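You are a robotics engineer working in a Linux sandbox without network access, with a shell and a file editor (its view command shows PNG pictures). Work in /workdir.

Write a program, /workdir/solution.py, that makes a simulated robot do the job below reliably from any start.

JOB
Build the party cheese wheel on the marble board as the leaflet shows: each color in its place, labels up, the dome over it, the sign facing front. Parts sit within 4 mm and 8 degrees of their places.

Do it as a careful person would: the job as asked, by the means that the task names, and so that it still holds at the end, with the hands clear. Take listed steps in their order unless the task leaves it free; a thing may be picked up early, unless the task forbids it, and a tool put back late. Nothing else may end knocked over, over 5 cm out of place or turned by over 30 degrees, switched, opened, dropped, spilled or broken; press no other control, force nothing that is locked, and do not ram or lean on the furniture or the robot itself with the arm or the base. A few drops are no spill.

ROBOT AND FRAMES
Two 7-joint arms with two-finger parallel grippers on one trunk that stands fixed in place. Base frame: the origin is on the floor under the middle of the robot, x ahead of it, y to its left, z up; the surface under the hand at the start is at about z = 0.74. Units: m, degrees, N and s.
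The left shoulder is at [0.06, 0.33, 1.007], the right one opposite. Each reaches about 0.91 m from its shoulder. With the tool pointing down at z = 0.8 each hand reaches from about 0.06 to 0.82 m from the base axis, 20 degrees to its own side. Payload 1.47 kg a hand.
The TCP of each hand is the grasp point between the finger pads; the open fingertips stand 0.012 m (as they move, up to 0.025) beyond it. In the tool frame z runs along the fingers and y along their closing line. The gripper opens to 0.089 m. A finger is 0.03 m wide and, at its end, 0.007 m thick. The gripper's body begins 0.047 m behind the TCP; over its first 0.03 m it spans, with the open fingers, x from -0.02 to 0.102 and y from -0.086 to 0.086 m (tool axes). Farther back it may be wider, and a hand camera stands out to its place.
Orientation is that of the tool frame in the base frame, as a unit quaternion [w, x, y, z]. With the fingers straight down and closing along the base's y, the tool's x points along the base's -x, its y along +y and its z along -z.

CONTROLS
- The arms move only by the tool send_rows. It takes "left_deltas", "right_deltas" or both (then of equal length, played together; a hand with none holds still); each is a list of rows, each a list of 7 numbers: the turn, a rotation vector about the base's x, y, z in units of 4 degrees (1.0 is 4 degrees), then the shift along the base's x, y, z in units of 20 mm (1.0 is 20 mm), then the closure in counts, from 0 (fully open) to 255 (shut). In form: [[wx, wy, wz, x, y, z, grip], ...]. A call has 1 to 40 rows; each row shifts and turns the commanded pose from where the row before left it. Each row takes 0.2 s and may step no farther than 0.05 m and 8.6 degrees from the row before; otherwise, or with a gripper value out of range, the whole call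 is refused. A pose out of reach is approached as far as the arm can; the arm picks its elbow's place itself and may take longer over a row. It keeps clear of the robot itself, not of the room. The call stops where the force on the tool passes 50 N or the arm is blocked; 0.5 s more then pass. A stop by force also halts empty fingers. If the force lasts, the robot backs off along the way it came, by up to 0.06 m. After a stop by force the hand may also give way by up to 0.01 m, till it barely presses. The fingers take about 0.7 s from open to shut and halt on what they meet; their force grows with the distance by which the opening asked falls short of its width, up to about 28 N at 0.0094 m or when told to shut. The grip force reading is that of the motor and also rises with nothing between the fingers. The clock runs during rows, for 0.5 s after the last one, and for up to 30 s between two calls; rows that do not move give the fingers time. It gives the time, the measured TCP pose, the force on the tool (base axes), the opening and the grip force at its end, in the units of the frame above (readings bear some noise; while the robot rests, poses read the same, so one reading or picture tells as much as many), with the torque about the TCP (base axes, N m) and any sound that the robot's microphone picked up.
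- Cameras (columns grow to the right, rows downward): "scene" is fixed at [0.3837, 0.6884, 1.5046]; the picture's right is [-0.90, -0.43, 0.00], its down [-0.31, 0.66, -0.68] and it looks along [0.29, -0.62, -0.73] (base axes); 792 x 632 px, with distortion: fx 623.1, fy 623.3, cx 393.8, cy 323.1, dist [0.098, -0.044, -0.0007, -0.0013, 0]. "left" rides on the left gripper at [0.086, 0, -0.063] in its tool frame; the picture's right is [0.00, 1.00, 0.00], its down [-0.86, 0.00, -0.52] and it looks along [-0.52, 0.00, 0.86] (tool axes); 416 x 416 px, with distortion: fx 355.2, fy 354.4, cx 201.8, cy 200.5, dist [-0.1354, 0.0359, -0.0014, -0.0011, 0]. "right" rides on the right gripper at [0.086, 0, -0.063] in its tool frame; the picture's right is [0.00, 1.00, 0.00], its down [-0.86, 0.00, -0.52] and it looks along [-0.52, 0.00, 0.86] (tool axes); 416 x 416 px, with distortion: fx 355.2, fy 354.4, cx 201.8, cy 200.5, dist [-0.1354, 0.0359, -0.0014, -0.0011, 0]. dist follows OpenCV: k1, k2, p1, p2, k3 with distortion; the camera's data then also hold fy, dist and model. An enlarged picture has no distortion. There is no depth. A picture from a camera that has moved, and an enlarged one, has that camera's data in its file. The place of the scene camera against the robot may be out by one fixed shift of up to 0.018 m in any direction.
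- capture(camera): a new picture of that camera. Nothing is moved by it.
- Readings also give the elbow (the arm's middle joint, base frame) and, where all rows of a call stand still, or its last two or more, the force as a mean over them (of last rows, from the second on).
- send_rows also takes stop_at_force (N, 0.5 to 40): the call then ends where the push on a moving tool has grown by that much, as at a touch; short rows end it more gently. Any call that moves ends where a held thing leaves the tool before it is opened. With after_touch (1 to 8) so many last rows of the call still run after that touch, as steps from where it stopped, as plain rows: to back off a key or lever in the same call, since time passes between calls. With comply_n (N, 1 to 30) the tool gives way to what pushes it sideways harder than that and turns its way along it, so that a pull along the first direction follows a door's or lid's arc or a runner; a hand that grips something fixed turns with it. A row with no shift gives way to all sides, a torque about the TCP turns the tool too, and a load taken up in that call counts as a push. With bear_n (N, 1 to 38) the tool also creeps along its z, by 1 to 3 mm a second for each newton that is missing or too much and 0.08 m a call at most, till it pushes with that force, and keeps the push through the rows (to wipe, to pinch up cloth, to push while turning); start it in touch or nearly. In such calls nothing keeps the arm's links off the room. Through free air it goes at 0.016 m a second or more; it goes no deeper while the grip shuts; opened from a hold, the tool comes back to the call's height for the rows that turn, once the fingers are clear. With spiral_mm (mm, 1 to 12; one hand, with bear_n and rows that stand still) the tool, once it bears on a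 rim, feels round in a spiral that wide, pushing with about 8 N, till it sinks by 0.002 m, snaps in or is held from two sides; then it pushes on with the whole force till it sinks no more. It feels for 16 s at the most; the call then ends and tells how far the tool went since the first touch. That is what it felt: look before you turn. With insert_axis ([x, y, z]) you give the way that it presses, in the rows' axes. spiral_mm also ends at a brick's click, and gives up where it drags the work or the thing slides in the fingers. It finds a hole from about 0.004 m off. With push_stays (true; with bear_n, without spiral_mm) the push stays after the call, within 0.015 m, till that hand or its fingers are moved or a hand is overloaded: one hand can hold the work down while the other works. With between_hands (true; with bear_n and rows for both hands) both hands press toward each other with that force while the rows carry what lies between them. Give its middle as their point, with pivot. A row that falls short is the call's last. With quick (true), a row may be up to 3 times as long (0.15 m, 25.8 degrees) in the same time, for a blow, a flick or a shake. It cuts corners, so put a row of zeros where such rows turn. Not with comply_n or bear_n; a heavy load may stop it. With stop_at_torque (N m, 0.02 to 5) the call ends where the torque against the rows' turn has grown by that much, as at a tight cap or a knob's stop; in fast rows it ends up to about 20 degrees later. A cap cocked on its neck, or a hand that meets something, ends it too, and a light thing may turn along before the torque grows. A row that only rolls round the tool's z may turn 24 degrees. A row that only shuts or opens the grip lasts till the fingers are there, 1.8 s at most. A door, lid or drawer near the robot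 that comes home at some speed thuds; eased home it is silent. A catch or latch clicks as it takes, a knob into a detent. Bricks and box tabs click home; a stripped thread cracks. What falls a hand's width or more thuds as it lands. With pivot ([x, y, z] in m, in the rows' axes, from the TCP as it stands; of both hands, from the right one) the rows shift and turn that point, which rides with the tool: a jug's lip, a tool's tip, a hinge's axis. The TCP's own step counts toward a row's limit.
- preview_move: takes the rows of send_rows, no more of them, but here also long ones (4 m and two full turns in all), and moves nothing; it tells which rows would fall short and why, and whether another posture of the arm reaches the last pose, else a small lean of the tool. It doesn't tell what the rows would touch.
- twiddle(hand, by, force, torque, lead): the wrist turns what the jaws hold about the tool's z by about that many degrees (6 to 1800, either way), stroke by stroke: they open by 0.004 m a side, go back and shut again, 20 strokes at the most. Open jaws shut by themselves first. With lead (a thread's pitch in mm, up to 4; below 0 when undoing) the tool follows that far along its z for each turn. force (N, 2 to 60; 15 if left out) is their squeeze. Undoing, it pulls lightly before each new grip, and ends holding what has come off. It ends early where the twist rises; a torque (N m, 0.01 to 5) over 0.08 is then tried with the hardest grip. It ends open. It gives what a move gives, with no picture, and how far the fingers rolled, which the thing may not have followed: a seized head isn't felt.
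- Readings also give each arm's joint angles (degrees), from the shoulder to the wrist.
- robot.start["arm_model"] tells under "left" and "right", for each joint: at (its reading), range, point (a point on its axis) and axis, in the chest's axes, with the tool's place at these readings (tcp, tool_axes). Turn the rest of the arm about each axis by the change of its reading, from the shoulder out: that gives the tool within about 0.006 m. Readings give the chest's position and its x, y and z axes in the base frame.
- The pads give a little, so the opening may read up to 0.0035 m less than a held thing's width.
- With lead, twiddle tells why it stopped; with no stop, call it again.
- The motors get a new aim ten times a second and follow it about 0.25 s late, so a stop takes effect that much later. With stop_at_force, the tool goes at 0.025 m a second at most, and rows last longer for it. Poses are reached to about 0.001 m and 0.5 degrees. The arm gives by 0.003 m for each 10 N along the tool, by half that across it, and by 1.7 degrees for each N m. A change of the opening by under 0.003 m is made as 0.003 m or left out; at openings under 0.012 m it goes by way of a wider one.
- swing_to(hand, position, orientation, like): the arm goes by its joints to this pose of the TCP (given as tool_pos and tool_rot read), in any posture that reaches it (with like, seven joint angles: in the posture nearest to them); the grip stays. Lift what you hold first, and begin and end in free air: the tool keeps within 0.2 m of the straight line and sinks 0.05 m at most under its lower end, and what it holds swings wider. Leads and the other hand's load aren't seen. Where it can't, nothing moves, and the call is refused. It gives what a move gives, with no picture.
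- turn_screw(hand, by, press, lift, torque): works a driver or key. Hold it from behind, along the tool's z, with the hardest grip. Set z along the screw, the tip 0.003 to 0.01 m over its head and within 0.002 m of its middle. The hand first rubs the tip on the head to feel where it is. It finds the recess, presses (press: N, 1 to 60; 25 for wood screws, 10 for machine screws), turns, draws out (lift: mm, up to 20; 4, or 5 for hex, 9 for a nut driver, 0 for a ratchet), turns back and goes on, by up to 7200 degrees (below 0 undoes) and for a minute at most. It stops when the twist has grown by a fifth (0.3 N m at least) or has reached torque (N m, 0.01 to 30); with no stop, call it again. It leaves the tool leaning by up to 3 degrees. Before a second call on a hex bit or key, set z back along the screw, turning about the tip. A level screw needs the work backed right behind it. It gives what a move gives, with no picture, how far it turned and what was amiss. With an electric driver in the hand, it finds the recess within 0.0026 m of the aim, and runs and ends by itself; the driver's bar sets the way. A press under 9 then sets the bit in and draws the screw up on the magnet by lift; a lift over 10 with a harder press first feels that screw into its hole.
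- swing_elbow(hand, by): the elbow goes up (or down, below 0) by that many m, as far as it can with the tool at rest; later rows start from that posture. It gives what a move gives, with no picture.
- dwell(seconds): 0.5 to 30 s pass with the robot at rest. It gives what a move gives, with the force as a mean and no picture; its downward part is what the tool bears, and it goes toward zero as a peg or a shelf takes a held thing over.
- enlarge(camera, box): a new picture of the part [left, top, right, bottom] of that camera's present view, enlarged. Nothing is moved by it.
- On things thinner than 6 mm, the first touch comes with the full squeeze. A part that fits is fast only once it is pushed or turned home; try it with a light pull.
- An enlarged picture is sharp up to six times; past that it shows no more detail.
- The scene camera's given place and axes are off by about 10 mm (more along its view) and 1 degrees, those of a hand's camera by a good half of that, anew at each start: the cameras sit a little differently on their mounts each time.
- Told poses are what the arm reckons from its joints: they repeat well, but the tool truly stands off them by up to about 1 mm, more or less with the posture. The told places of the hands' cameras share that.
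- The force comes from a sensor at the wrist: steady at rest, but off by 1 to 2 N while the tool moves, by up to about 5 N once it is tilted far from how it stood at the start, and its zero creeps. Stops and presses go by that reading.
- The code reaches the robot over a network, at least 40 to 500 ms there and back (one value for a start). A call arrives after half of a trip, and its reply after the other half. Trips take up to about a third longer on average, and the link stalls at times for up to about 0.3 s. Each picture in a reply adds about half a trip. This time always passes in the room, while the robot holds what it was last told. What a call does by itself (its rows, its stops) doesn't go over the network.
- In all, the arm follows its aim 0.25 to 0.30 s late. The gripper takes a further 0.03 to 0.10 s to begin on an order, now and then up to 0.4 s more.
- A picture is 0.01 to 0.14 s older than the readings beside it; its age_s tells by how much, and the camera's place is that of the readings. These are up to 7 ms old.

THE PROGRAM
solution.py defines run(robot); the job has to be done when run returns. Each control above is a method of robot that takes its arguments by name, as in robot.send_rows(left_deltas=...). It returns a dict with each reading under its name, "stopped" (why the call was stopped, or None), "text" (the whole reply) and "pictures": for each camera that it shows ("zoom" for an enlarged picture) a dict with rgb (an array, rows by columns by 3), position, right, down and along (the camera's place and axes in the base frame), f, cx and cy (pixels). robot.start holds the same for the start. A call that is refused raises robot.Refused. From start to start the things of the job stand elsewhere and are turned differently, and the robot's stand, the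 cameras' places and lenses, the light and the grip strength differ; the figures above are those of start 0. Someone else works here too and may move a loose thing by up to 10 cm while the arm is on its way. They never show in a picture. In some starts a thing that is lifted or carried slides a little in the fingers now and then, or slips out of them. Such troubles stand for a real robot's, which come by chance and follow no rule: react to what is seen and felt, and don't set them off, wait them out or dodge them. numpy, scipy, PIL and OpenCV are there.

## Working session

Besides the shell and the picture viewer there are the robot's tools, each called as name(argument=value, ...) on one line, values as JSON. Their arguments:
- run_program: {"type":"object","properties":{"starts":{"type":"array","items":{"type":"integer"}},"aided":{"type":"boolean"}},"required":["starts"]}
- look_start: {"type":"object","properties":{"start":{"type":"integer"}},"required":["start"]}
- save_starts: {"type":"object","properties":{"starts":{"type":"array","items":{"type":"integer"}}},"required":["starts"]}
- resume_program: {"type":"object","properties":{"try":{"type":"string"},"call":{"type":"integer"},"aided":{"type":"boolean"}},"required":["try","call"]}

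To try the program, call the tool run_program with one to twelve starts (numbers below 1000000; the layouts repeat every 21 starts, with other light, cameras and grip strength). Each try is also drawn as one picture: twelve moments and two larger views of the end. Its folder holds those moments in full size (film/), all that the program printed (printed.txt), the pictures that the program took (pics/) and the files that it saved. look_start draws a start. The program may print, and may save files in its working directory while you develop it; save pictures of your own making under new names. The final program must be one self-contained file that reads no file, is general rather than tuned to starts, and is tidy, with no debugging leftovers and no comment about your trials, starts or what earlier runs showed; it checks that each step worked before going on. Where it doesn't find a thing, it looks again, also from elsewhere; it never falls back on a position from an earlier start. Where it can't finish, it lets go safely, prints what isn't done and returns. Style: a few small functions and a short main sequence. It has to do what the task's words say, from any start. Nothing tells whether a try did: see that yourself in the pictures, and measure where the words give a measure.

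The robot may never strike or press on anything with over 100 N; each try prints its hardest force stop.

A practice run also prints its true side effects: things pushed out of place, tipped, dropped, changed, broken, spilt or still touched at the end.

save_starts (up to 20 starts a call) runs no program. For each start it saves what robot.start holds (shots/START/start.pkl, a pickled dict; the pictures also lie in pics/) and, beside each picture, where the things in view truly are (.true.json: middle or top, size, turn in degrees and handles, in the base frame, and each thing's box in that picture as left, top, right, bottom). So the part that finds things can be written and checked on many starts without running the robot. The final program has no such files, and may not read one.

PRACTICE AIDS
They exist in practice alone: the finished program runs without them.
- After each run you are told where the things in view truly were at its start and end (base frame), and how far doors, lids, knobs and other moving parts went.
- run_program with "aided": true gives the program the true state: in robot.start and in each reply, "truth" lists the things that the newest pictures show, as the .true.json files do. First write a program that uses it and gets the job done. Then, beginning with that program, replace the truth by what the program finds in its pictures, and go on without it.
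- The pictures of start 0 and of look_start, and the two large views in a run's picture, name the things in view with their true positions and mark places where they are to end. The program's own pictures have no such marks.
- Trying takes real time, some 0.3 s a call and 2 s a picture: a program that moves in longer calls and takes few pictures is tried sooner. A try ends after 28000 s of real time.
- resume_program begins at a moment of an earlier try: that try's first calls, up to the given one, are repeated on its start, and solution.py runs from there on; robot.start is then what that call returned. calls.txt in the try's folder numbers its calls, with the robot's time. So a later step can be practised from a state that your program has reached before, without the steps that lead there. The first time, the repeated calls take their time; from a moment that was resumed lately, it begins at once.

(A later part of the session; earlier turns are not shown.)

```bash
cd /workdir; cat solution.py | sed -n 560,1090p
```

```text
        return self.state[self.hand + "_width"]

    @property
    def holds(self):
        return self.load is not None and self.opening > self.width - 0.006

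    @property
    def flipped(self):
        _, _, upper_arm, _, forearm, bend, _ = self.state[self.hand + "_joint angles"]
        return abs(upper_arm) > 75 or abs(forearm) > 130 or bend < -25

    def linkage(self, joints):
        """The tool's pose at these joint angles, and how a degree of each joint shifts and turns it."""
        pose, lines = level(*self.state["chest position"]), []
        for point, axis, angle in zip(self.model["point"], self.model["axis"], joints - self.model["at"]):
            lines.append((apply(pose, point), pose[:3, :3] @ axis))
            pose = pose @ frame(point, axis * angle) @ level(*-point)
        tool = pose @ frame(self.model["tcp"], Rotation.from_matrix(self.model["tool_axes"].T).as_rotvec(degrees=True))
        points, axes = np.swapaxes(lines, 0, 1)
        return tool, np.hstack([np.radians(np.cross(axes, tool[:3, 3] - points)), axes]).T

    def postures(self, poses, joints=None):
        """Joint angles that pass smoothly through the poses, eased toward a high elbow and away from the limits."""
        exact, steady, eased = np.repeat([1e5, 300], 3), np.array([1, 1, 1, 1, 0.5, 0.5, 0.1]), np.array([0, 0, 0.45, 0, 0.4, 0, 0])
        joints = np.array(self.state[self.hand + "_joint angles"] if joints is None else joints, float)
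        for count, pose in enumerate(poses):
            last, ease = joints, eased * (count > 0)
            for _ in range(4):
                tool, slopes = self.linkage(joints)
                excess = joints - joints.clip(*(self.model["range"] + [10, -10]).T)
                rows = np.vstack([slopes * exact[:, None], np.diag(steady), np.diag(ease), np.diag(3.0 * (excess != 0))])
                wanted = np.r_[np.r_[(pose - tool)[:3, 3], turn_between(tool, pose)] * exact, (last - joints) * steady, -joints * ease, -3 * excess]
                step = np.linalg.lstsq(rows, wanted, rcond=None)[0]
                joints = joints + step / max(1, norm(step) / 20)
            yield joints

    def send(self, steps, **options):
        """Play steps of (turn, shift); tell whether they ran to their end."""
        rows = [[*map(float, np.r_[turn] / 4), *map(float, np.r_[shift] / 0.02), self.closure] for turn, shift in steps]
        self.state = self.robot.send_rows(**{self.hand + "_deltas": rows}, **options)
        return not self.state["stopped"]

    def rest(self, rows=2, **options):
        return self.send([(np.zeros(3), np.zeros(3))] * rows, **options)

    def set_opening(self, opening):
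        self.closure = float(np.clip(255 * (1 - opening / OPEN), 0, 255))
        self.rest(1)

    def shift_to(self, pose, step=0.012, **options):
        """A short, straight move; tell whether it ran to its end."""
        start = self.pose
        distance, angle = gap(start, pose)
        count = min(int(max(distance / step, angle / 6)) + 1, 38)
        piece = turn_between(start, pose) / count, (pose - start)[:3, 3] / count
        return self.send([piece] * count + [(np.zeros(3), np.zeros(3))] * 2, **options)

    def aim(self, pose, point):
        """Shift to a pose, and then finely, till a point that rides on the tool is where that pose puts it."""
        arrived = self.shift_to(pose)
        for _ in range(2):
            error = apply(pose, point) - apply(self.pose, point)
            if arrived and norm(error[:2]) > 0.0004:
                arrived = self.shift_to(moved(self.pose, 0.6 * error))
        if not arrived or gap(self.pose, pose)[0] > 0.004:
            raise Trouble("the hand did not get there")

    def feel_to(self, pose):
        """A slow move that ends at a touch; tell whether there was none."""
        return self.shift_to(pose, 0.005, stop_at_force=5)

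    def lower(self, depth):
        return self.feel_to(moved(self.pose, -depth * UP))

    def rise(self, height):
        if not self.shift_to(moved(self.pose, height * UP)):
            raise Trouble("the hand was stopped as it rose")

    def swing(self, pose, posture):
        """Go to a pose by the joints, or straight where that is refused."""
        x, y, z, w = Rotation.from_matrix(pose[:3, :3]).as_quat().tolist()
        try:
            self.state = self.robot.swing_to(hand=self.hand, position=pose[:3, 3].tolist(), orientation=[w, x, y, z], like=posture.tolist())
        except self.robot.Refused:
            self.shift_to(pose, 0.03)
        if self.state["stopped"]:
            raise Trouble("the arm was stopped on its way")

    def unfold(self):
        """Swing, high above the table, into the posture that all later ones grow from."""
        self.rise(max(0.0, 1.02 - self.pose[2, 3]))
        self.swing(self.home, list(self.postures([self.home] * 8, HOME_POSTURE))[-1])

    def picture(self, target=None, radius=0.0):
        """What the camera sees, enlarged to the given radius round a target if there is one."""
        left = top = 0.0
        side = 416.0
        if target is not None:
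            local = apply(inv(self.pose @ CAMERA @ self.mount), target)
            lens = self.robot.start["pictures"][self.hand]
            ray, depth = local[:2] / max(local[2], 0.03), max(local[2], 0.03)
            middle = lens["f"] * ray / (1 - lens["dist"][0] * ray @ ray) + [lens["cx"], lens["cy"]]
            side = np.clip(2 * lens["f"] * radius / depth, 70, 416)
            left, top = np.clip(middle - side / 2, 0, 416 - side)
        reply = self.robot.enlarge(camera=self.hand, box=[int(v) for v in (left, top, left + side, top + side)])
        return View(reply["pictures"]["zoom"], self.pose @ CAMERA, self.mount, [(Gripper.at(self.opening).shape, self.pose)])


def viewpoints(hand, target, distance, slants=range(0, 60, 8), bearing=0, rolls=range(-180, 180, 15)):
    """Tool poses in reach whose camera faces the target: slant by slant, and the easiest roll first."""
    x, y = (target - SHOULDER[hand])[:2]
    for slant in slants:
        aim = level(*target, np.degrees(np.arctan2(y, x)) + bearing) @ frame(turn=(0, -slant, 0))
        poses = np.array([aim @ level(yaw=180 + roll) @ DOWN @ level(z=-distance, yaw=90) @ inv(CAMERA) for roll in rolls])
        costs = strain(hand, poses)
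        yield from (poses[k] for k in np.argsort(costs + poses[:, 2, 2]) if costs[k] < 2)


# ---------------------------------------------------------------- the table and the ways over it

@dataclass(eq=False)
class Thing:
    name: str
    shape: Shape
    pose: np.ndarray
    tints: list = field(default_factory=list)
    checked: bool = False

    @property
    def middle(self):
        return apply(self.pose, self.shape.middle)

    @property
    def upright(self):
        return self.pose[2, 2] > 0.95


class Bench:
    """The arms, the things that are known to be on the table, and the tool poses at which something went wrong."""

    def __init__(self, robot):
        self.arms = [Arm(robot, "left"), Arm(robot, "right")]
        self.things = []
        self.last_seen = {}
        self.mishaps = []

    def get(self, name):
        return next((thing for thing in self.things if thing.name == name), None)

    def forget(self, *things):
        self.last_seen.update({thing.name: thing.middle for thing in things if thing})
        self.things = [thing for thing in self.things if thing not in things]

    def nearest_arm(self, point):
        return self.arms[int(point[1] < 0)]

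    def screened(self, view, but=None):
        """The view, with all known things but one as blocks to its sight."""
        view.screens[1:] = [(thing.shape, thing.pose) for thing in self.things if thing is not but]
        return view

    def distance(self, points, but=None):
        """How far the points are from all things but one; below zero inside of any."""
        return np.min([thing.shape.distance(thing.pose, points) for thing in self.things if thing is not but], axis=0)

    def clearance(self, tool, opening, load=None, grip=None):
        """The room round the hand at a tool pose, leaving out the load; with a grip, also round the load."""
        hand = Gripper.at(opening)
        points, room = apply(tool, hand.points), hand.room
        if grip is not None:
            points = np.vstack([points, apply(tool @ inv(grip), load.shape.skin)])
            room = np.r_[room, np.zeros(len(load.shape.skin))]
        gaps = [(points[:, 2] - TABLE - room).min()]
        for thing in self.things:
            if thing is not load and norm(points - thing.middle, axis=1).min() < thing.shape.span + 0.05:
                gaps.append((thing.shape.distance(thing.pose, points) - room).min())
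                gaps.append(hand.shape.distance(tool, apply(thing.pose, thing.shape.skin)).min())
        return min(gaps)

    def is_clear(self, arm, tool):
        return self.clearance(tool, arm.opening, arm.load, arm.grip) > 0.012

    def way(self, arm, goal):
        """The lowest clear way to a tool pose on which the wrist does not flip: up, across and down."""
        start, far = arm.pose, len(line(arm.hand, arm.pose, goal)) > 4
        lowest = TABLE + 0.16 if far and not arm.load else min(start[2, 3], goal[2, 3])
        for height in np.arange(lowest, 1.2, 0.015):
            ends = [moved(pose, UP * max(0, height - pose[2, 3])) for pose in (start, goal)]
            across = [ends[0], *(drawn_in(arm.hand, pose) for pose in line(arm.hand, *ends))]
            flips = far and height < 1.05 and wrist_bend(arm.hand, np.array(across))[0].min() < 12
            if not flips and all(self.is_clear(arm, pose) for pose in across[1:-1]):
                return [start, *line(arm.hand, start, ends[0]), *across[1:], *line(arm.hand, across[-1], goal)]
        raise Trouble("there is no clear way for the arm")

    def keeps_to(self, arm, poses, postures):
        """Whether one swing from the first posture to the last stays near the poses and clear of things."""
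        marks = np.array([[0, 0, 0.03], [0.1, 0, -0.06], [0, 0, -0.15]])
        tools = [arm.linkage(joints)[0] for joints in np.linspace(postures[0], postures[-1], len(poses))]
        strays = [norm(apply(tool, marks) - apply(pose, marks), axis=1).max() for tool, pose in zip(tools, poses)]
        return max(strays) < 0.035 and all(stray < 0.003 or self.clearance(tool, arm.opening, arm.load, arm.grip) > 0.008 + stray / 4
                                           for tool, stray in zip(tools, strays))

    def travel(self, arm, goal):
        """Take an arm to a tool pose in as few swings as are safe. With a load they are short, and so slow."""
        if arm.flipped and not arm.load:
            arm.unfold()
        poses = self.way(arm, goal)
        postures, at = list(arm.postures(poses)), 0
        while at < len(poses) - 1:
            ends = range(min(at + (10 if arm.load else 30), len(poses) - 1), at + 1, -1)
            at = next((end for end in ends if self.keeps_to(arm, poses[at:end + 1], postures[at:end + 1])), at + 1)
            arm.swing(poses[at], postures[at])
        arm.rest()
        if gap(arm.pose, goal)[0] > 0.01:
            raise Trouble("the arm fell short")

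    def park(self, arm):
        if gap(arm.pose, arm.home)[0] > 0.02:
            self.travel(arm, arm.home)

    def go(self, arm, goal):
        """Take an arm to a tool pose, with the other one out of its way."""
        self.park(self.arms[1 - self.arms.index(arm)])
        self.travel(arm, goal)

    def face(self, arm, target, distance, **how):
        """Aim the camera at the target; tell whether there was a pose for that."""
        for pose in viewpoints(arm.hand, target, distance, **how):
            if self.clearance(pose, arm.opening) > 0.03:
                self.go(arm, pose)
                return True
        return False

    def look_round(self, target, radius, bearings=(0, 70, -70, 180)):
        """Slanting pictures of a place from those sides that the nearer arm can reach."""
        arm = self.nearest_arm(target)
        return [arm.picture(target, radius) for bearing in bearings
                if self.face(arm, target, 0.28, bearing=bearing, slants=(32, 40, 24, 48))]

    def overlook(self, arm, x, y):
        """A picture from high above a place."""
        bearing = np.degrees(np.arctan2(y - SHOULDER[arm.hand][1], x - SHOULDER[arm.hand][0]))
        self.go(arm, drawn_in(arm.hand, level(x, y, TABLE + 0.44, 180 + bearing) @ DOWN @ level(yaw=90) @ inv(CAMERA)))
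        return arm.picture()


# ---------------------------------------------------------------- finding things

# The cheeses in the leaflet's order: the pocket's angle from the socket, and the top's colour against the label's.
CHEESES = {"swiss": (45, (0.76, 0.58, 0.07)), "pepper": (0, (0.02, 0.02, 0.02)), "cheddar": (-45, (0.72, 0.21, 0.02)),
           "sage": (-90, (0.11, 0.25, 0.08)), "brie": (-135, (0.78, 0.78, 0.8)), "edam": (180, (0.53, 0.01, 0.02)),
           "smoked": (135, (0.21, 0.07, 0.02)), "wine": (90, (0.1, 0.02, 0.11))}
PARTS = {**dict.fromkeys(CHEESES, WEDGE), "jar": JAR, "dome": DOME, "post": POST, "sign": SIGN}
LOOKOUTS = [(0.74, 0.34), (0.44, 0.32), (0.44, 0), (0.74, 0), (0.74, -0.32), (0.44, -0.3),
            (0.6, -0.46), (0.84, -0.45), (0.58, -0.16), (0.58, 0.17), (0.6, 0.5), (0.84, 0.47)]
CALIBRATION_VIEWS = [dict(distance=0.31, slants=(32, 40, 24), bearing=55), dict(distance=0.34, rolls=[-90]), dict(distance=0.28, rolls=[0]),
                     dict(distance=0.34, rolls=[90]), dict(distance=0.31, slants=(32, 40, 24), bearing=-55)]
JAR_LABEL = 134
LABEL = box(np.linspace(0.0075, 0.016, 7), np.linspace(-0.014, 0.014, 15), [0.044])
WRITING = box(np.linspace(0.0075, 0.016, 18), np.linspace(-0.014, 0.014, 57), [0.044])


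def turned_over(shape, pose, axis):
    return pose @ frame(shape.middle, 180 * np.eye(3)[axis]) @ level(*-shape.middle)


def lying(shape, down):
    """The pose in which a shape rests on the table with this direction of its own pointing down."""
    axis = np.cross(down, -UP) if abs(down[2]) < 1 else np.array([1.0, 0, 0])
    pose = frame(turn=unit(axis) * np.degrees(np.arccos(-unit(np.array(down, float))[2])))
    return moved(pose, UP * (TABLE - apply(pose, shape.corners)[:, 2].min()))


RESTS = {shape: [lying(shape, down) for down in downs] for shape, downs in {
    WEDGE: [(0, 0, -1), (-0.383, 0.924, 0), (-0.383, -0.924, 0), (1, 0, 0), (-1, 0, 0)],
    JAR: [(0, 0, -1), (1, 0, 0)], DOME: [(0, 0, -1), (0.13, 0, -0.99)], BLOCK: [(0, 0, -1)],
    POST: [(0, 0, -1), (1, 0, 0), (0, 0.997, -0.08)], SIGN: [(1, 0, 0), (-1, 0, 0)]}.items()}


def seats(bench, name):
    """The poses in which a part is in its place."""
    board = bench.get("board").pose
    if name in CHEESES:
        return [board @ level(yaw=CHEESES[name][0]) @ level(WEDGE_RADIUS, 0, 0.02)]
    if name == "jar":
        return [board @ level(z=0.02, yaw=180)]
    if name == "dome":
        return [board @ level(z=0.02, yaw=yaw) for yaw in range(0, 360, 15)]
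    if name == "post":
        return [board @ level(SOCKET, 0, 0.024, yaw) for yaw in (0, 180)]
    post = bench.get("post").pose if in_place(bench, "post") else seats(bench, "post")[0]
    return [post @ SIGN_IN_POST @ level(yaw=0 if post[:3, 0] @ board[:3, 0] > 0 else 180)]


def in_place(bench, name):
    thing = bench.get(name)
    if not thing or name == "sign" and not in_place(bench, "post"):
        return False
    return any(distance < 0.0035 and angle < 7.6 for distance, angle in (gap(thing.pose, seat) for seat in seats(bench, name)))


def out_of_place(bench, names):
    return [name for name in names if not in_place(bench, name)]


def seated(bench):
    return [bench.get(name) for name in PARTS if in_place(bench, name)]


def sight_board(view, poses, reach):
    """The board's score and pose in the picture of a camera that may be well off its told place."""
    sight = unit(view.eye - poses[0][:3, 3])
    _, pose = search(view, BOARD, [moved(pose, depth * sight) for depth in (0, -0.012, 0.012) for pose in poses], reach, ANY_WAY)
    fits = [fit([view], BOARD, fit([view], BOARD, moved(pose, depth * sight), ANY_WAY, window), ANY_WAY, 0.002)
            for depth, window in ((0, 0.004), (0, 0.012), (-0.01, 0.012), (0.01, 0.012))]
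    return best_of([view], BOARD, fits)


def find_board(bench, arm):
    for x, y in ((0.62, -0.04), (0.55, 0.1), (0.55, -0.2), (0.45, 0)):
        view = bench.overlook(arm, x, y)
        for pixel, _ in itertools.islice(blobs(view), 4):
            score, pose = sight_board(view, spun(BOARD, level(z=TABLE), view.ground(pixel[None], TABLE + 0.02)[0], 36), 0.045)
            if score > 0.65:
                return level(*pose[:2, 3], TABLE, heading(pose))
    raise GiveUp("the board was not found")


def find_leaflet(bench, arm):
    """The leaflet stands behind the board."""
    behind = [bench.get("board").pose @ level(0.215, 0, 0, yaw) for yaw in range(-12, 13, 3)]
    for distance in (0.55, 0.62, 0.48):
        if bench.face(arm, apply(behind[4], LEAFLET.middle * [0.6, 0, 0.6]), distance, slants=range(32, 60, 8)):
            score, pose = search(arm.picture(), LEAFLET, behind, 0.06)
            if score > 0.5:
                bench.things.append(Thing("leaflet", LEAFLET, pose))
                return
    raise GiveUp("the leaflet was not found")


def calibrate(bench, arm):
    """Find how the camera sits on the hand, from views of the board from several sides; tell whether they agree."""
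    board, marks, sightings = bench.get("board"), BOARD.skin[::5], []
    for how in CALIBRATION_VIEWS:
        if bench.face(arm, board.middle, **how):
            view = arm.picture(board.middle, 0.18)
            score, pose = sight_board(view, [board.pose @ level(yaw=yaw) for yaw in (0, -2, 2)], 0.036)
            if score > 0.75:
                sightings.append((view.told, apply(inv(view.pose) @ pose, marks)))

    def misfit(values):
        mount, place, slips = frame(values[:3], values[3:6]), level(*values[6:8], TABLE, values[8]), values[9:].reshape(-1, 6)
        pairs = [(apply(inv(told @ frame(slip[:3] * 0.0004, slip[3:] * 0.05) @ mount) @ place, marks), seen)
                 for (told, seen), slip in zip(sightings, slips)]
        angles = np.array([a[:, :2] / a[:, 2:] - b[:, :2] / b[:, 2:] for a, b in pairs])
        return np.r_[angles.ravel() / 0.002, values[:3] / 0.008, values[3:6] / 0.5, values[9:]]

    if len(sightings) < 4:
        return False
    guess = np.r_[np.zeros(6), board.pose[:2, 3], heading(board.pose), np.zeros(6 * len(sightings))]
    result = least_squares(misfit, guess, x_scale="jac")
    if result.fun.std() > 0.8:
        return False
    arm.mount, board.pose = frame(result.x[:3], result.x[3:6]), level(*result.x[6:8], TABLE, result.x[8])
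    return True


def get_ready(bench):
    """Find the board and the leaflet, and calibrate both cameras."""
    for arm in bench.arms:
        arm.unfold()
    bench.things.append(Thing("board", BOARD, find_board(bench, bench.arms[1]), checked=True))
    for arm in bench.arms[::-1]:
        if not calibrate(bench, arm):
            bench.get("board").pose = find_board(bench, arm)
            if not calibrate(bench, arm):
                raise GiveUp(f"the {arm.hand} camera could not be calibrated")
    find_leaflet(bench, bench.arms[0])


def note_tint(view, wedge):
    """Keep the colour of a wedge's top, in linear light and against the white of its label."""
    top = box(np.linspace(-0.02, 0.003, 10), np.linspace(-1, 1, 9), [0.044])
    top[:, 1] *= 0.0157 + 0.41 * top[:, 0]
    top, label = colours(view, wedge.pose, top), colours(view, wedge.pose, LABEL)
    if len(top) > 50 and len(label) > 60 and unit(view.eye - wedge.middle) @ wedge.pose[:3, 2] > 0.4:
        wedge.tints.append((top[np.argsort(top.sum(1))[6:22]].mean(0) / label[np.argsort(-label.sum(1))[:25]].mean(0)) ** 2.2)


def name_wedges(bench):
    """Give the free names to the unchecked wedges whose colours suit them best. Shade darkens a colour, sheen adds white."""
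    wedges = [thing for thing in bench.things if thing.shape is WEDGE and not thing.checked]
    names = [name for name in CHEESES if not any(thing.checked and thing.name == name for thing in bench.things)]
    shades = np.linspace(0.3, 1.2, 19)[:, None]
    misfits = np.full((len(wedges), len(names)), 0.1)
    for misfit, wedge in zip(misfits, wedges):
        wedge.name = "wedge"
        if wedge.tints and names:
            excess = np.array(wedge.tints)[:, None, None] - shades[..., None] * [CHEESES[name][1] for name in names]
            sheen = excess.mean(3).clip(0)
            misfit[:] = (norm(excess - sheen[..., None], axis=3) + 0.12 * sheen + 0.05 * np.abs(np.log(shades))).min(1).mean(0)
    for row, column in zip(*linear_sum_assignment(misfits)):
        if misfits[row, column] < misfits[row].min() + 0.07:
            wedges[row].name = names[column]


def turn_wedge(view, wedge):
    """A wedge has the same outline either way up; its top is the side with the thin dark strokes of writing."""
    sight = unit(view.eye - wedge.middle) @ wedge.pose[:3, 2]
    poses = [wedge.pose, turned_over(WEDGE, wedge.pose, 0)][::1 if sight > 0 else -1]
    label = apply(poses[0], WRITING)
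    if abs(sight) > 0.25 and view.sees(label).mean() > 0.87:
        shades = view.at(view.rgb, view.project(label)).min(1).reshape(18, 57)
        ink = cv2.morphologyEx(shades, cv2.MORPH_BLACKHAT, np.ones((1, 9))).mean() / view.rgb.mean()
        wedge.pose = poses[int(ink < 0.02 + 0.025 * abs(sight))]


def turn_sign(view, sign):
    """Make the sign's x point away from its written side. The blank line in the writing lies above the middle."""
    sight = unit(view.eye - sign.middle) @ sign.pose[:3, 0]
    face = apply(sign.pose, box([0.0015 * np.sign(sight)], np.linspace(-0.028, 0.028, 40), np.linspace(0.017, 0.041, 13)))
    if abs(sight) > 0.2 and view.sees(face).mean() > 0.95:
        red = view.at(view.rgb, view.project(face))[:, 0].reshape(40, 13)
        ink = (red < 0.75 * np.percentile(red, 85, axis=0)).mean(0)
        if (ink.mean() > 0.05) != (sight < 0):
            sign.pose = turned_over(SIGN, sign.pose, 2)
        if ink[-3:].mean() > ink[:3].mean() + 0.1:
            sign.pose = turned_over(SIGN, sign.pose, 0)


def turn_lying_jar(view, jar):
    """The lid is lighter than the foot."""
    lid, foot = (colours(view, jar.pose, np.vstack([toward(view, jar.pose) * 0.022 + z * UP for z in zs])) for zs in
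                 (np.linspace(0.055, 0.06, 10), np.linspace(0.004, 0.009, 10)))
    if len(lid) and len(foot) and np.ptp(np.median(foot, axis=0)) > np.ptp(np.median(lid, axis=0)):
        jar.pose = turned_over(JAR, jar.pose, 0)


def toward(view, pose):
    """The direction to the camera, in a thing's own x and y."""
    return unit(apply(inv(pose), view.eye) * [1, 1, 0])


def turn_the_right_way(view, thing):
    """Choose, among the poses that give a thing the same outline, the one that its colours show."""
    if thing.shape is WEDGE:
        turn_wedge(view, thing)
        note_tint(view, thing)
    elif thing.shape is SIGN:
        turn_sign(view, thing)
    elif thing.shape is JAR and abs(thing.pose[2, 2]) < 0.5:
        turn_lying_jar(view, thing)


def turn_jar_by_its_label(views, jar):
    """Make the upright jar's x point to the middle of its label, which is lighter than its lid, if its side is in sight."""
    angles, outward = np.arange(-180, 180, 2), arc(1, 0, steps=180)[:-1]
    lid = min(np.median(colours(view, jar.pose, arc(0.012, 0.064))[:, 1]) for view in views)
    votes = np.zeros(len(angles))
    for view in views:
        middle = fit([view], JAR, jar.pose, ON_TABLE)[:3, 3]
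        band = middle + 0.0222 * outward + np.linspace(0.029, 0.043, 8)[:, None, None] * UP
        facing = (unit((view.eye - band[0]) * [1, 1, 0]) * outward).sum(1)
        shade = np.percentile(view.at(view.rgb, view.project(band))[..., 1], 80, axis=0)
        votes += (facing - 0.3).clip(0) * view.sees(band[0]) * view.sees(band[-1]) * (shade / lid - 1.15).clip(-0.3, 0.3)
    match = np.clip(JAR_LABEL / 2 - np.abs(wrap(angles[:, None] - angles)), -4, 4) @ np.tanh(votes / 0.03)
    if np.mean(votes != 0) > 0.3:
        jar.pose = level(*jar.pose[:3, 3], angles[match.argmax()])


def inspect(bench, thing, hints=()):
    """Look at a thing from several sides, to see just how it lies. The hints are further poses to try."""
    shape = thing.shape
    views = [bench.screened(view, thing) for view in bench.look_round(thing.middle, shape.radius + 0.02)]
    guesses = [thing.pose, *hints]
    if not thing.upright:
        guesses += [sight_resting(view, shape, rest, thing.middle)[1] for view in views[:2] for rest in RESTS[shape]]
    if shape is JAR:
        guesses += [turned_over(JAR, guess, 0) for guess in guesses]
    score, pose = best_of(views, shape, [fit(views, shape, guess, ON_TABLE) for guess in guesses])
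    guesses += [fit(views, shape, guess, WIDE, 0.008) for guess in guesses]
    tilted_score, tilted = best_of(views, shape, [fit(views, shape, guess, ANY_WAY) for guess in guesses])
    if max(score, tilted_score) < 0.52:
        lose(bench, thing)
    thing.pose = tilted if tilted_score > score + 0.05 else pose
    for view in views:
        turn_the_right_way(view, thing)
    if shape is JAR and thing.upright:
        turn_jar_by_its_label(views, thing)


def lacking(bench):
    names = {thing.name for thing in bench.things}
    return [name for name in PARTS if name not in names]


def is_known(bench, view, pixel):
    """Whether the pixel shows the fingers or a known thing."""
    point = view.ground(pixel[None], TABLE + 0.001)
    fingers, tool = view.screens[0]
    bodies = [(fingers.opaque, tool)] + [(thing.shape.bulk, thing.pose) for thing in bench.things]
    return any(hidden(apply(inv(pose), point), apply(inv(pose), view.eye), solids, 0.004)[0] for solids, pose in bodies)


def sight_resting(view, shape, rest, point):
    """The score and pose of a shape that rests in a given way, in line with a point."""
    middle = view.ground(view.project(point)[None], apply(rest, shape.middle)[2])[0]
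    poses = spun(shape, rest, middle, 1 if shape in (JAR, DOME) and abs(rest[2, 2]) > 0.999 else 24)
    return search(view, shape, poses, min(0.012 + 0.4 * shape.radius, 0.045), on_table=True)


def identify(view, point, fallen):
    """The shape that best explains what a picture shows in line with a point: score, pose and shape."""
    ways = [(shape, rest) for shape, rests in RESTS.items() for rest in (rests if fallen else rests[:shape is not SIGN])]
    return max(((*sight_resting(view, shape, rest, point), shape) for shape, rest in ways), key=lambda found: found[0])


def take_in(bench, views, shape, pose):
    """Add a thing that has been found, unless it is a part that is known to be elsewhere."""
    name = {WEDGE: "wedge", BLOCK: "block"}.get(shape) or next(name for name in PARTS if PARTS[name] is shape)
    if name in PARTS and bench.get(name):
        return
    thing = Thing(name, shape, pose)
    bench.forget(bench.get("block") if shape is BLOCK else None)
    bench.things.append(thing)
    for view in views:
        turn_the_right_way(view, thing)
    name_wedges(bench)


def look_in_holder(bench, name, pose):
```

```bash
cd /workdir; cat solution.py | sed -n 1090,1605p
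```

```text
def look_in_holder(bench, name, pose):
    """Add a part if it is seen at a pose in which something would hold it."""
    shape, middle = PARTS[name], apply(pose, PARTS[name].middle)
    arm = bench.nearest_arm(middle)
    if bench.face(arm, middle, 0.25, slants=(32, 24, 40, 16, 48)):
        view = bench.screened(arm.picture(middle, shape.radius + 0.02))
        score, pose = refit(view, shape, pose, SEATED)
        if score > 0.62:
            take_in(bench, [view], shape, pose)


def scan(bench, x, y, fallen=True):
    """Look down on a place, and closer at whatever is new there: at things that stand, or also at fallen ones."""
    arm = bench.nearest_arm((x, y))
    view = bench.overlook(arm, x, y)
    for pixel, thickness in itertools.islice(blobs(view), 80):
        if thickness > 0.008 and (np.abs(pixel - view.size / 2) < 0.45 * view.size).all() and not is_known(bench, view, pixel):
            point = view.ground(pixel[None], TABLE + 0.03)[0]
            score, pose, shape = identify(view, point, fallen)
            if score > 0.4:
                close = bench.screened(arm.picture(apply(pose, shape.middle), max(0.09, shape.radius + 0.025)))
                score, pose, shape = identify(close, apply(pose, shape.middle), fallen)
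                if score > 0.6:
                    take_in(bench, [close], shape, pose)
    for thing in bench.things:
        if thing.shape is WEDGE and not thing.checked and rate(bench.screened(view, thing), WEDGE, thing.pose)[0] > 0.5:
            note_tint(view, thing)
    name_wedges(bench)
    block = bench.get("block")
    if block and not bench.get("sign") and norm(block.middle[:2] - [x, y]) < 0.25:
        look_in_holder(bench, "sign", block.pose @ SIGN_IN_BLOCK)


def survey(bench):
    """Look over the whole table, and from further places for what is still lacking."""
    for count, (x, y) in enumerate(LOOKOUTS):
        if count < 6 or lacking(bench):
            scan(bench, x, y + bench.get("board").pose[1, 3], fallen=False)


def sight_among_things(bench, views, shape):
    """The score and pose of a shape that lies any way up: on the table or the board, or on top of the parts."""
    pixels = box(*[np.linspace(0.06, 0.94, 48)] * 2, [0])[:, :2] * views[0].size
    if shape is POST:
        pixels = pixels[views[0].at(views[0].rgb, pixels).max(1) < 0.9 * views[0].rgb.mean()]
    poses = []
    for floor in (TABLE, TABLE + 0.05):
        spots = views[0].ground(pixels, floor + 0.035)
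        borne = (floor == TABLE) | (bench.distance(spots - 0.04 * UP) < shape.radius / 2)
        spots = spots[borne & (bench.distance(spots, bench.get("board")) > 0)]
        poses += sight_any_way(views, shape, spots, floor) if len(spots) else []
    poses = [pose for pose in poses if bench.distance(apply(pose, shape.middle[None]))[0] > -0.003 or shape is DOME]
    return best_of(views, shape, poses) if poses else (0, None)


def rummage(bench, shape, x, y):
    """Add a thing of this shape if it lies near a place, any way up and on whatever is there."""
    arm, point, radius = bench.nearest_arm((x, y)), np.array([x, y, TABLE + 0.035]), 0.08 + shape.radius
    bench.overlook(arm, x, y)
    views = [bench.screened(view) for view in (arm.picture(point, radius), *bench.look_round(point, radius))]
    score, pose = sight_among_things(bench, views, shape)
    if score > 0.6 and len(views) > 2:
        take_in(bench, views, shape, pose)


def look_for(bench, name):
    """Look for a lost part, beginning where it was last seen, and make sure of it from several sides."""
    board, seat = bench.get("board"), seats(bench, name)[0]
    near = bench.last_seen.get(name, board.middle)[:2]
    places = sorted(((x, y + board.pose[1, 3]) for x, y in LOOKOUTS), key=lambda place: norm(place - near))
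    looks = [(look_in_holder, name, seat)] if norm(near - seat[:2, 3]) < 0.03 else []
    looks += [(scan, *near), (rummage, PARTS[name], *near), *((scan, *place) for place in places[:6])]
    looks += [(rummage, PARTS[name], *board.middle[:2]), *((scan, *place) for place in places[6:])]
    for look, *where in looks:
        with contextlib.suppress(Trouble):
            look(bench, *where)
            if bench.get(name):
                return inspect(bench, bench.get(name))
    raise GiveUp(f"the {name} was not found")


def lose(bench, thing):
    block = bench.get("block")
    bench.forget(thing, block if block and thing.shape is SIGN and norm(block.middle - thing.middle) < 0.05 else None)
    raise Trouble("it is no longer where it was")


def refit(view, shape, pose, slack):
    """The score and pose of a shape that is known to be near a pose. An upright sign may lean in its slot."""
    if shape is SIGN and pose[2, 2] > 0.95:
        return search(view, SIGN, [pose @ frame(turn=(0, lean, 0)) for lean in (0, -3, 3)], 0.006, IN_SLOT, axes=pose)
    middle = apply(pose, shape.middle)
    score, found = search(view, shape, [level(*middle, yaw) @ moved(pose, -middle) for yaw in (0, -12, 12)], 0.012, slack)
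    round_thing = shape in (JAR, DOME) and pose[2, 2] > 0.95
    return score, found @ level(yaw=round_thing * (heading(pose) - heading(found)))


def locate(bench, arm, thing, slack=ON_TABLE, margin=-1.0):
    """Measure a thing anew if it is in the hand's sight, and return the picture. It has moved if that fits better by the margin."""
    view = bench.screened(arm.picture(thing.middle, thing.shape.radius + 0.02), thing)
    if len(view.outline(thing.shape, thing.pose)[0]) < 12:
        return view
    score, pose = refit(view, thing.shape, thing.pose, slack)
    if score < 0.45:
        lose(bench, thing)
    if score > rate(view, thing.shape, thing.pose)[0] + margin:
        thing.pose = pose
    return view


# ---------------------------------------------------------------- choosing a grip

SPARE = 0.012
HOVER = 0.055


def pinches(shape, headings, width, heights, axes=np.eye(4), asides=(0,), leans=range(-180, 180, 15), cost=0.0):
    """Grips on a line of contact that runs up the given axes: the tool's pose in the shape's frame, the width and a cost."""
    tip, hand = fingertip(width), Gripper.at(width + SPARE).shape
    contact = apply(axes, box([0], [0], np.linspace(*heights, 40)))
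    anchors = np.linspace(heights[0] + 0.004, heights[1] - 0.004, round(np.ptp(heights) / 0.008) + 1)
    for lean, z, aside in itertools.product(leans, anchors, asides):
        tilted = DOWN @ frame(turn=(0, lean, 0)) @ level(aside, 0, 0.006 - tip)
        poses = [axes @ level(0, 0, z, yaw) @ tilted for yaw in headings]
        x, _, along = apply(inv(poses[0]), contact).T
        covered = np.ptp(heights) * ((np.abs(x) < 0.0135) & (along < tip - 0.001) & (along > tip - 0.035)).mean()
        if covered > 0.007 and hand.distance(poses[0], shape.skin).min() > 0.003:
            yield from ((pose, width, cost + 0.6 * max(0.02 / covered - 1, 0) + 0.2 * (aside / 0.009) ** 2) for pose in poses)


@functools.cache
def grips_for(shape):
    """The grips on a shape. Those off its middle keep the fingertips off the table when it lies on its side."""
    asides, slants = (0, -0.0045, 0.0045, -0.009, 0.009), [lean for lean in range(-150, 151, 15) if abs(lean) >= 30]
    if shape is WEDGE:
        grips = [*pinches(WEDGE, (90, -90), 0.052, (0.002, 0.042), asides=asides),
                 *pinches(WEDGE, (0, 180), 0.044, (-0.008, 0.016), frame((0, 0, 0.022), (0, 90, 0)) @ level(yaw=90), cost=1.0)]
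        for side in (1, -1):
            grips += pinches(WEDGE, (22.5 * side, 180 + 22.5 * side), 0.053, (0.002, 0.042), level(0.0105, -0.0043 * side),
                             leans=range(-45, 46, 15), cost=1.5)
            grips += pinches(WEDGE, (90, -90), 0.052, (0.01, 0.034), level(y=0.004 * side), asides[-2:], slants, cost=3.0)
    elif shape is JAR:
        grips = pinches(JAR, range(0, 360, 15), 0.044, (0.002, 0.0625))
    elif shape is DOME:
        grips = pinches(DOME, range(0, 360, 15), 0.03, (0.092, 0.107), leans=range(-30, 46, 15))
    elif shape is POST:
        grips = [*pinches(POST, (0, 180), 0.032, (0.1, 0.1155)), *pinches(POST, (90, -90), 0.012, (0.085, 0.1155), cost=1.0)]
        for side in (1, -1):
            grips += pinches(POST, (0, 180), 0.032, (0.1, 0.1155), level(0.002 * side), asides, slants, cost=2.0)
            grips += pinches(POST, (0, 180), 0.016, (0.002, 0.09), level(0.002 * side), asides[:3], slants[2:7] + slants[-7:-2], cost=6.0)
    else:
        grips = [*pinches(SIGN, (0, 180), 0.07, (0, 0.058)), *pinches(SIGN, (90, -90), 0.003, (0, 0.058), cost=2.0)]
        for side in (1, -1):
            grips += pinches(SIGN, (0, 180), 0.07, (0.014, 0.044), level(0.006 * side), (0, -0.009, 0.009),
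                             [lean for lean in slants if abs(lean) != 90], cost=3.0)
    return tuple(np.array(column) for column in zip(*grips))


def reach_costs(bench, shape, pose):
    """What each grip on a shape at this pose costs each arm, heeding the table but no other thing."""
    grips, widths, costs = grips_for(shape)
    tools = pose @ grips
    lowest = tools[:, 2, 3].copy()
    for width in np.unique(widths):
        lowest[widths == width] += (tools[widths == width, 2, :3] @ Gripper.at(width).shape.corners.T).min(1)
    lean = np.degrees(np.arcsin(tools[:, 2, 0].clip(-1, 1)))
    costs = np.where((lowest > TABLE + 0.0005) & (lean > -50), costs / 2 + ((lean - 15) / 40) ** 2, np.inf)
    for mishap in bench.mishaps:
        costs += 3 * (norm(tools[:, :3, 3] - mishap[:3, 3], axis=1) < 0.015) * (np.einsum("nij,ij->n", tools[:, :3, :3], mishap[:3, :3]) > 2.95)
    return np.concatenate([costs + np.maximum(strain(arm.hand, tools), strain(arm.hand, backed_off(tools, HOVER)))
                           for arm in bench.arms])


def hand_room(bench, thing, tool, width):
    """The least room round the hand as it grips or lets go of a thing at a tool pose, and as it comes or leaves."""
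    room = np.inf
    for height, opening in ((0, width), (0, width + SPARE), (0.02, width + SPARE), (HOVER, width + SPARE)):
        if room > 0.0006:
            room = min(room, bench.clearance(backed_off(tool, height), opening, thing))
    return room


def early_release(bench, thing, tool, width):
    """How far above a tool pose the fingers have to stop, so as not to touch the neighbours."""
    if hand_room(bench, thing, moved(tool, 0.007 * UP), width) <= 0.0006:
        return np.inf
    return next(height for height in np.linspace(0, 0.007, 8) if hand_room(bench, thing, moved(tool, height * UP), width) > 0.0006)


def crowding(bench, thing, tool, width, seating=False):
    """The cost of other things being near to the hand at a tool pose. A wedge may be left to slide the last bit into its pocket."""
    room = hand_room(bench, thing, tool, width)
    if room > 0.0006:
        return max(0.0, 1 - room / 0.008) ** 2
    return 1 + (early_release(bench, thing, tool, width) / 0.004) ** 2 if seating and thing.shape is WEDGE else np.inf


def free_spots(bench, thing):
    """Places on the table with room to put a thing down: near to it, between the arms and before each."""
    spots = box(np.arange(0.4, 0.75, 0.02), np.arange(-0.4, 0.41, 0.02), [TABLE + 0.02])
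    room = np.minimum(bench.distance(spots, thing), bench.distance(spots - 0.015 * UP, thing))
    worth = np.minimum(room - thing.shape.radius, 0.04) * 6
    return [spots[np.argmax(worth - norm(spots[:, :2] - near, axis=1))] for near in (thing.middle[:2], (0.45, 0), (0.5, 0.22), (0.5, -0.22))]


def stopovers(bench, thing, rests):
    return [pose for spot in free_spots(bench, thing) for rest in rests for pose in spun(thing.shape, rest, spot, 12)]


def cheapest(costs, goals):
    """The cheapest chain of moves from pose 0 to one of the goals, as (from, to, column), and its cost."""
    ahead = np.where(np.isin(np.arange(len(costs)), goals), 0.0, np.inf)
    moves = {}
    for _ in range(3 if len(costs) > len(goals) + 1 else 1):
        arrivals = costs + ahead[:, None]
        totals = costs + arrivals.min(0) + 4
        for start in np.flatnonzero(totals.min(1) < ahead):
            column = totals[start].argmin()
            ahead[start], moves[start] = totals[start, column], (start, arrivals[:, column].argmin(), column)
    chain = [moves[0]] if 0 in moves else []
    while chain and chain[-1][1] in moves:
        chain.append(moves[chain[-1][1]])
    return chain, ahead[0]


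def plan(bench, thing, goals):
    """The first move toward one of the goals, by way of the table if need be: arm, grip, width and where to."""
    grips, widths, _ = grips_for(thing.shape)
    stops = stopovers(bench, thing, RESTS[thing.shape][:1 if thing.upright else 4])
    for poses, limit in (([thing.pose, *goals], 10), ([thing.pose, *goals, *stops], np.inf)):
        costs, checked = np.array([reach_costs(bench, thing.shape, pose) for pose in poses]), set()
        while True:
            chain, total = cheapest(costs, range(1, len(goals) + 1))
            if not total < limit:
                break
            unchecked = {(at, column % len(grips)) for *ends, column in chain for at in ends} - checked
            if not unchecked:
                arm, index = divmod(chain[0][2], len(grips))
                return bench.arms[arm], grips[index], widths[index], poses[chain[0][1]]
            for at, index in unchecked:
                costs[at, index::len(grips)] += crowding(bench, thing, poses[at] @ grips[index], widths[index], 0 < at <= len(goals))
            checked |= unchecked
    raise NoGrip("no grip takes it there")


# ---------------------------------------------------------------- handling

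# How far below a part's width the fingers are told to close.
SQUEEZE = 0.014
# How deep each part goes into its seat, and where to feel for the seat when the part stands on its rim.
SINK = {WEDGE: 0.012, JAR: 0.008, DOME: 0.012, POST: 0.022, SIGN: 0.012}
NUDGES = 0.0007 * np.array([(0, 0, 0), (0, 0, 0), (1, 0, 0), (-1, 0, 0), (0, 1, 0), (0, -1, 0)])


def check_identity(bench, view, thing):
    """Make sure, from near by, that a thing is what it was taken for and lies the way round that it seemed to."""
    name, pose = thing.name, thing.pose
    turn_the_right_way(view, thing)
    name_wedges(bench)
    if thing.name != name or gap(thing.pose, pose)[1] > 90:
        raise Trouble("it looks different from near by")
    thing.checked = True


def close_on(bench, arm, thing, grip, width):
    """Bring the open fingers round a thing, look again, and grip it."""
    arm.feel_to(thing.pose @ grip)
    if gap(arm.pose, thing.pose @ grip)[0] > 0.003:
        raise Trouble("the fingers met something")
    locate(bench, arm, thing)
    tool = moved(thing.pose @ grip, UP * max(0, (arm.pose - thing.pose @ grip)[2, 3]))
    if gap(arm.pose, tool)[0] > 0.005:
        raise Trouble("it is not between the fingers")
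    arm.aim(tool, apply(inv(grip), thing.shape.middle))
    arm.set_opening(width - SQUEEZE)
    if not -0.004 < arm.opening - width < 0.003:
        raise Trouble("the grip did not take")
    arm.load, arm.grip, arm.width, arm.source = thing, inv(thing.pose) @ tool, arm.opening, thing.pose


def pick(bench, arm, thing, grip, width):
    """Look at a thing from above it, grip and lift it, and see how it hangs."""
    arm.set_opening(width + SPARE)
    bench.go(arm, backed_off(thing.pose @ grip, HOVER))
    check_identity(bench, locate(bench, arm, thing), thing)
    above = backed_off(thing.pose @ grip, HOVER)
    try:
        arm.shift_to(above)
        close_on(bench, arm, thing, grip, width)
    except Trouble:
        bench.mishaps.append(thing.pose @ grip)
        arm.set_opening(width + SPARE)
        arm.shift_to(above)
        bench.forget(thing)
        raise
    arm.rise(0.03)
    measure_load(bench, arm)


def measure_load(bench, arm):
    """Measure how the load sits in the fingers, and return the picture. The larger a slide, the clearer it has to show."""
    thing, tool = arm.load, arm.pose
    expected, pads = tool @ inv(arm.grip), tool @ level(z=0.015)
    view = bench.screened(arm.picture(apply(expected, thing.shape.middle * 0.5), 0.035 + thing.shape.radius), thing)
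    slides = [moved(pads @ frame(turn=(0, angle, 0)) @ inv(pads) @ expected, -drop * UP) for angle in range(-24, 25, 8) for drop in (0, 0.005, 0.01)]
    fits = [fit([view], thing.shape, pose, IN_HAND, 0.003, tool) for pose in slides]
    choices = [expected, *fits]
    sizes = np.array([len(view.outline(thing.shape, pose)[0]) + 1 for pose in choices])
    scores = np.array([rate(view, thing.shape, pose)[0] for pose in choices]) * np.minimum(sizes / sizes[0], 1)
    doubts = np.array([0] + [0.01 + 10 * distance + 0.003 * angle for distance, angle in (gap(expected, pose) for pose in fits)])
    best = np.argmax(scores - doubts)
    if scores[best] < 0.4 or not arm.holds:
        raise Trouble("it is not seen in the fingers")
    thing.pose, arm.grip = choices[best], inv(choices[best]) @ tool
    return view


def measure_base(bench, view, base):
    slack = (0.003, 0.003, 0.0002, 1, 1, 2) if base.shape is POST else (0.003, 0.003, 0.0002, 0.01, 0.01, 1)
    score, pose = search(bench.screened(view, base), base.shape, [base.pose], 0.004, slack)
    if score < 0.35:
        base.checked = False
        bench.forget(base if base.shape is POST else None)
        raise Trouble(f"the {base.name} is not where it was")
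    base.pose = pose if base.shape is POST else level(*pose[:2, 3], TABLE, heading(pose))


def support(bench, thing, pose):
    """What a thing at this pose stands in, if not on the table."""
    under = pose[None, :3, 3] - 0.005 * UP
    return next((other for other in bench.things if other is not thing and other.shape.distance(other.pose, under)[0] < 0), None)


def clear_above(bench, arm, goal):
    """The lowest tool pose that holds the load clear above a goal."""
    poses = [moved(goal @ arm.grip, height * UP) for height in np.arange(0.02, 0.2, 0.005)]
    return next((pose for pose in poses if bench.is_clear(arm, pose)), poses[-1])


def lower_into(arm, goal, sink, early):
    """Lower the load till it touches, or to where it has to be let go early; tell whether it is in."""
    def height():
        return (arm.pose @ inv(arm.grip) - goal)[2, 3]

    foot = inv(arm.grip)[:3, 3]
    arm.aim(moved(goal @ arm.grip, height() * UP), foot)
    if arm.lower(height() - sink - 0.004):
        arm.aim(moved(goal @ arm.grip, (sink + 0.004) * UP), foot)
        arm.lower(height() - (early or -0.004))
    if not arm.holds:
        raise Trouble("it slipped from the fingers")
    return height() < max(0.006, early + 0.0015)


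def let_go(arm, pose):
    thing, arm.load, arm.grip = arm.load, None, None
    thing.pose = pose
    arm.set_opening(arm.width + SPARE)
    arm.shift_to(backed_off(arm.pose, HOVER))


def put(bench, arm, goal):
    """Carry the load over its goal, look, and set it down; try again while it stands on a rim."""
    thing = arm.load
    base = support(bench, thing, goal)
    pocket = bool(base) and thing.shape is WEDGE
    # The dark post is seen better beside its dark socket than over it.
    aside = goal[:3, 1] * np.sign(goal[1, 1]) * (0.036 if arm.hand == "left" else -0.036) * (bool(base) and thing.shape is POST)
    for nudge in NUDGES:
        bench.go(arm, moved(clear_above(bench, arm, goal), aside))
        view = measure_load(bench, arm)
        if base:
            offset = inv(base.pose) @ goal
            measure_base(bench, view, base)
            goal = base.pose @ offset
        early = min(early_release(bench, thing, goal @ arm.grip, arm.width), 0.007) * pocket
        if hand_room(bench, thing, moved(goal @ arm.grip, early * UP), arm.width) < -0.0012 or strain(arm.hand, goal @ arm.grip) == np.inf:
            raise Trouble("it has slid too far in the fingers")
        if lower_into(arm, moved(goal, goal[:3, :3] @ nudge), SINK[thing.shape] * bool(base), early):
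            let_go(arm, goal)
            locate(bench, arm, thing, SEATED if pocket else ON_TABLE)
            return
        arm.rise(0.015)
    bench.mishaps.append(goal @ arm.grip)
    raise Trouble("it does not go in")


def set_down(bench, arm):
    """Lower what is still held till it touches, let go, and forget where the load is."""
    thing = arm.load
    arm.rest(3)
    if arm.holds:
        arm.lower((arm.pose - arm.source @ arm.grip)[2, 3] + 0.01)
    let_go(arm, arm.pose @ inv(arm.grip))
    bench.forget(thing)


def free_hands(bench):
    """After trouble: take what is still held back to where it stood, if the way allows, and set it down."""
    for arm in bench.arms:
        if arm.load:
            arm.rest(3)
            with contextlib.suppress(Trouble):
                if arm.holds:
                    bench.go(arm, clear_above(bench, arm, arm.source))
            set_down(bench, arm)


def carry(bench, thing, goals):
    arm, grip, width, goal = plan(bench, thing, goals)
    pick(bench, arm, thing, grip, width)
    put(bench, arm, goal)


def make_room(bench, thing):
    """Take the nearest loose part away from a thing that cannot be gripped."""
    skin, fixed = apply(thing.pose, thing.shape.skin), [thing, *seated(bench)]
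    loose = {other: other.shape.distance(other.pose, skin).min() for other in bench.things
             if other.name in PARTS and other.shape is not SIGN and other not in fixed}
    if min(loose.values(), default=1) > 0.07:
        bench.forget(thing)
        raise Trouble("there is no room to grip it")
    other = min(loose, key=loose.get)
    spots = stopovers(bench, other, RESTS[other.shape][:1])
    carry(bench, other, [pose for pose in spots if other.shape.distance(pose, skin).min() > 0.075])


def next_places(bench, thing):
    """Where a part may go next. A wedge on its rind and a sign on its face are first set on an edge, to tip
    over from there; whatever else has fallen and has a label to be checked is first stood up on the table."""
    if thing.shape is WEDGE and thing.pose[2, 0] < -0.9:
        return stopovers(bench, thing, [lying(WEDGE, (0.26, side, 0)) for side in (0.966, -0.966)])
    if thing.shape is SIGN and thing.pose[2, 0] > 0.8:
        return stopovers(bench, thing, [lying(SIGN, (0.17, 0, end)) for end in (0.985, -0.985)])
    if thing.upright or thing.shape in (POST, SIGN):
        return seats(bench, thing.name)
    return stopovers(bench, thing, RESTS[thing.shape][:1])


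def move_on(bench, thing):
    """Make one move toward a part's place, unless a closer look finds it there already."""
    near_seats = [seat for seat in seats(bench, thing.name) if np.all(np.less(gap(thing.pose, seat), (0.02, 30)))]
    if thing.shape is JAR or not thing.upright or near_seats:
        inspect(bench, thing, near_seats)
    if thing.name not in PARTS or in_place(bench, thing.name):
        return
    try:
        carry(bench, thing, next_places(bench, thing))
    except NoGrip:
        make_room(bench, thing)
    if thing.shape is SIGN and in_place(bench, "sign"):
        inspect(bench, thing)


# ---------------------------------------------------------------- the job

def follow_board(bench):
    """Find the board anew, with the parts that sit on it."""
    board, riders = bench.get("board"), seated(bench)
    pose = find_board(bench, bench.arms[1])
    for thing in riders:
        thing.pose = pose @ inv(board.pose) @ thing.pose
    board.pose, board.checked = pose, True


def review(bench, names):
    """Look at these parts again, and forget any that is no longer seen where it was put."""
    board, arm = bench.get("board"), bench.nearest_arm(bench.get("board").middle)
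    if bench.face(arm, board.middle + 0.04 * UP, 0.3, slants=range(8, 60, 8)):
        for thing in filter(None, map(bench.get, names)):
            with contextlib.suppress(Trouble):
                locate(bench, arm, thing, margin=0.15)


def advance(bench, name):
    """Take a part one step toward its place, looking for it first if it is lost."""
    free_hands(bench)
    if not bench.get("board").checked:
        follow_board(bench)
    if not bench.get(name):
        look_for(bench, name)
    elif not in_place(bench, name):
        move_on(bench, bench.get(name))


def build(bench, names):
    """Place these parts in their order, starting over after any trouble, till a last look finds them all in place."""
    steps = collections.Counter()
    while undone := out_of_place(bench, names):
        name = undone[0]
        steps[name] += 1
        if steps[name] > 20:
            raise GiveUp(f"the {name} could not be placed")
        try:
            advance(bench, name)
            if not out_of_place(bench, names):
                review(bench, names)
        except Trouble as trouble:
            print(f"{name}: {trouble}")


def run(robot):
    bench = Bench(robot)
    try:
        get_ready(bench)
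        survey(bench)
        build(bench, [*CHEESES, "jar"])
        build(bench, ["dome", "post", "sign"])
    except (Trouble, GiveUp, robot.Refused) as trouble:
        print(f"Stopped: {trouble}.")
    free_hands(bench)
    for arm in bench.arms:
        with contextlib.suppress(Trouble):
            bench.park(arm)
    undone = out_of_place(bench, PARTS)
    print("Not in place: " + ", ".join(undone) if undone else "The party wheel is built.")
```

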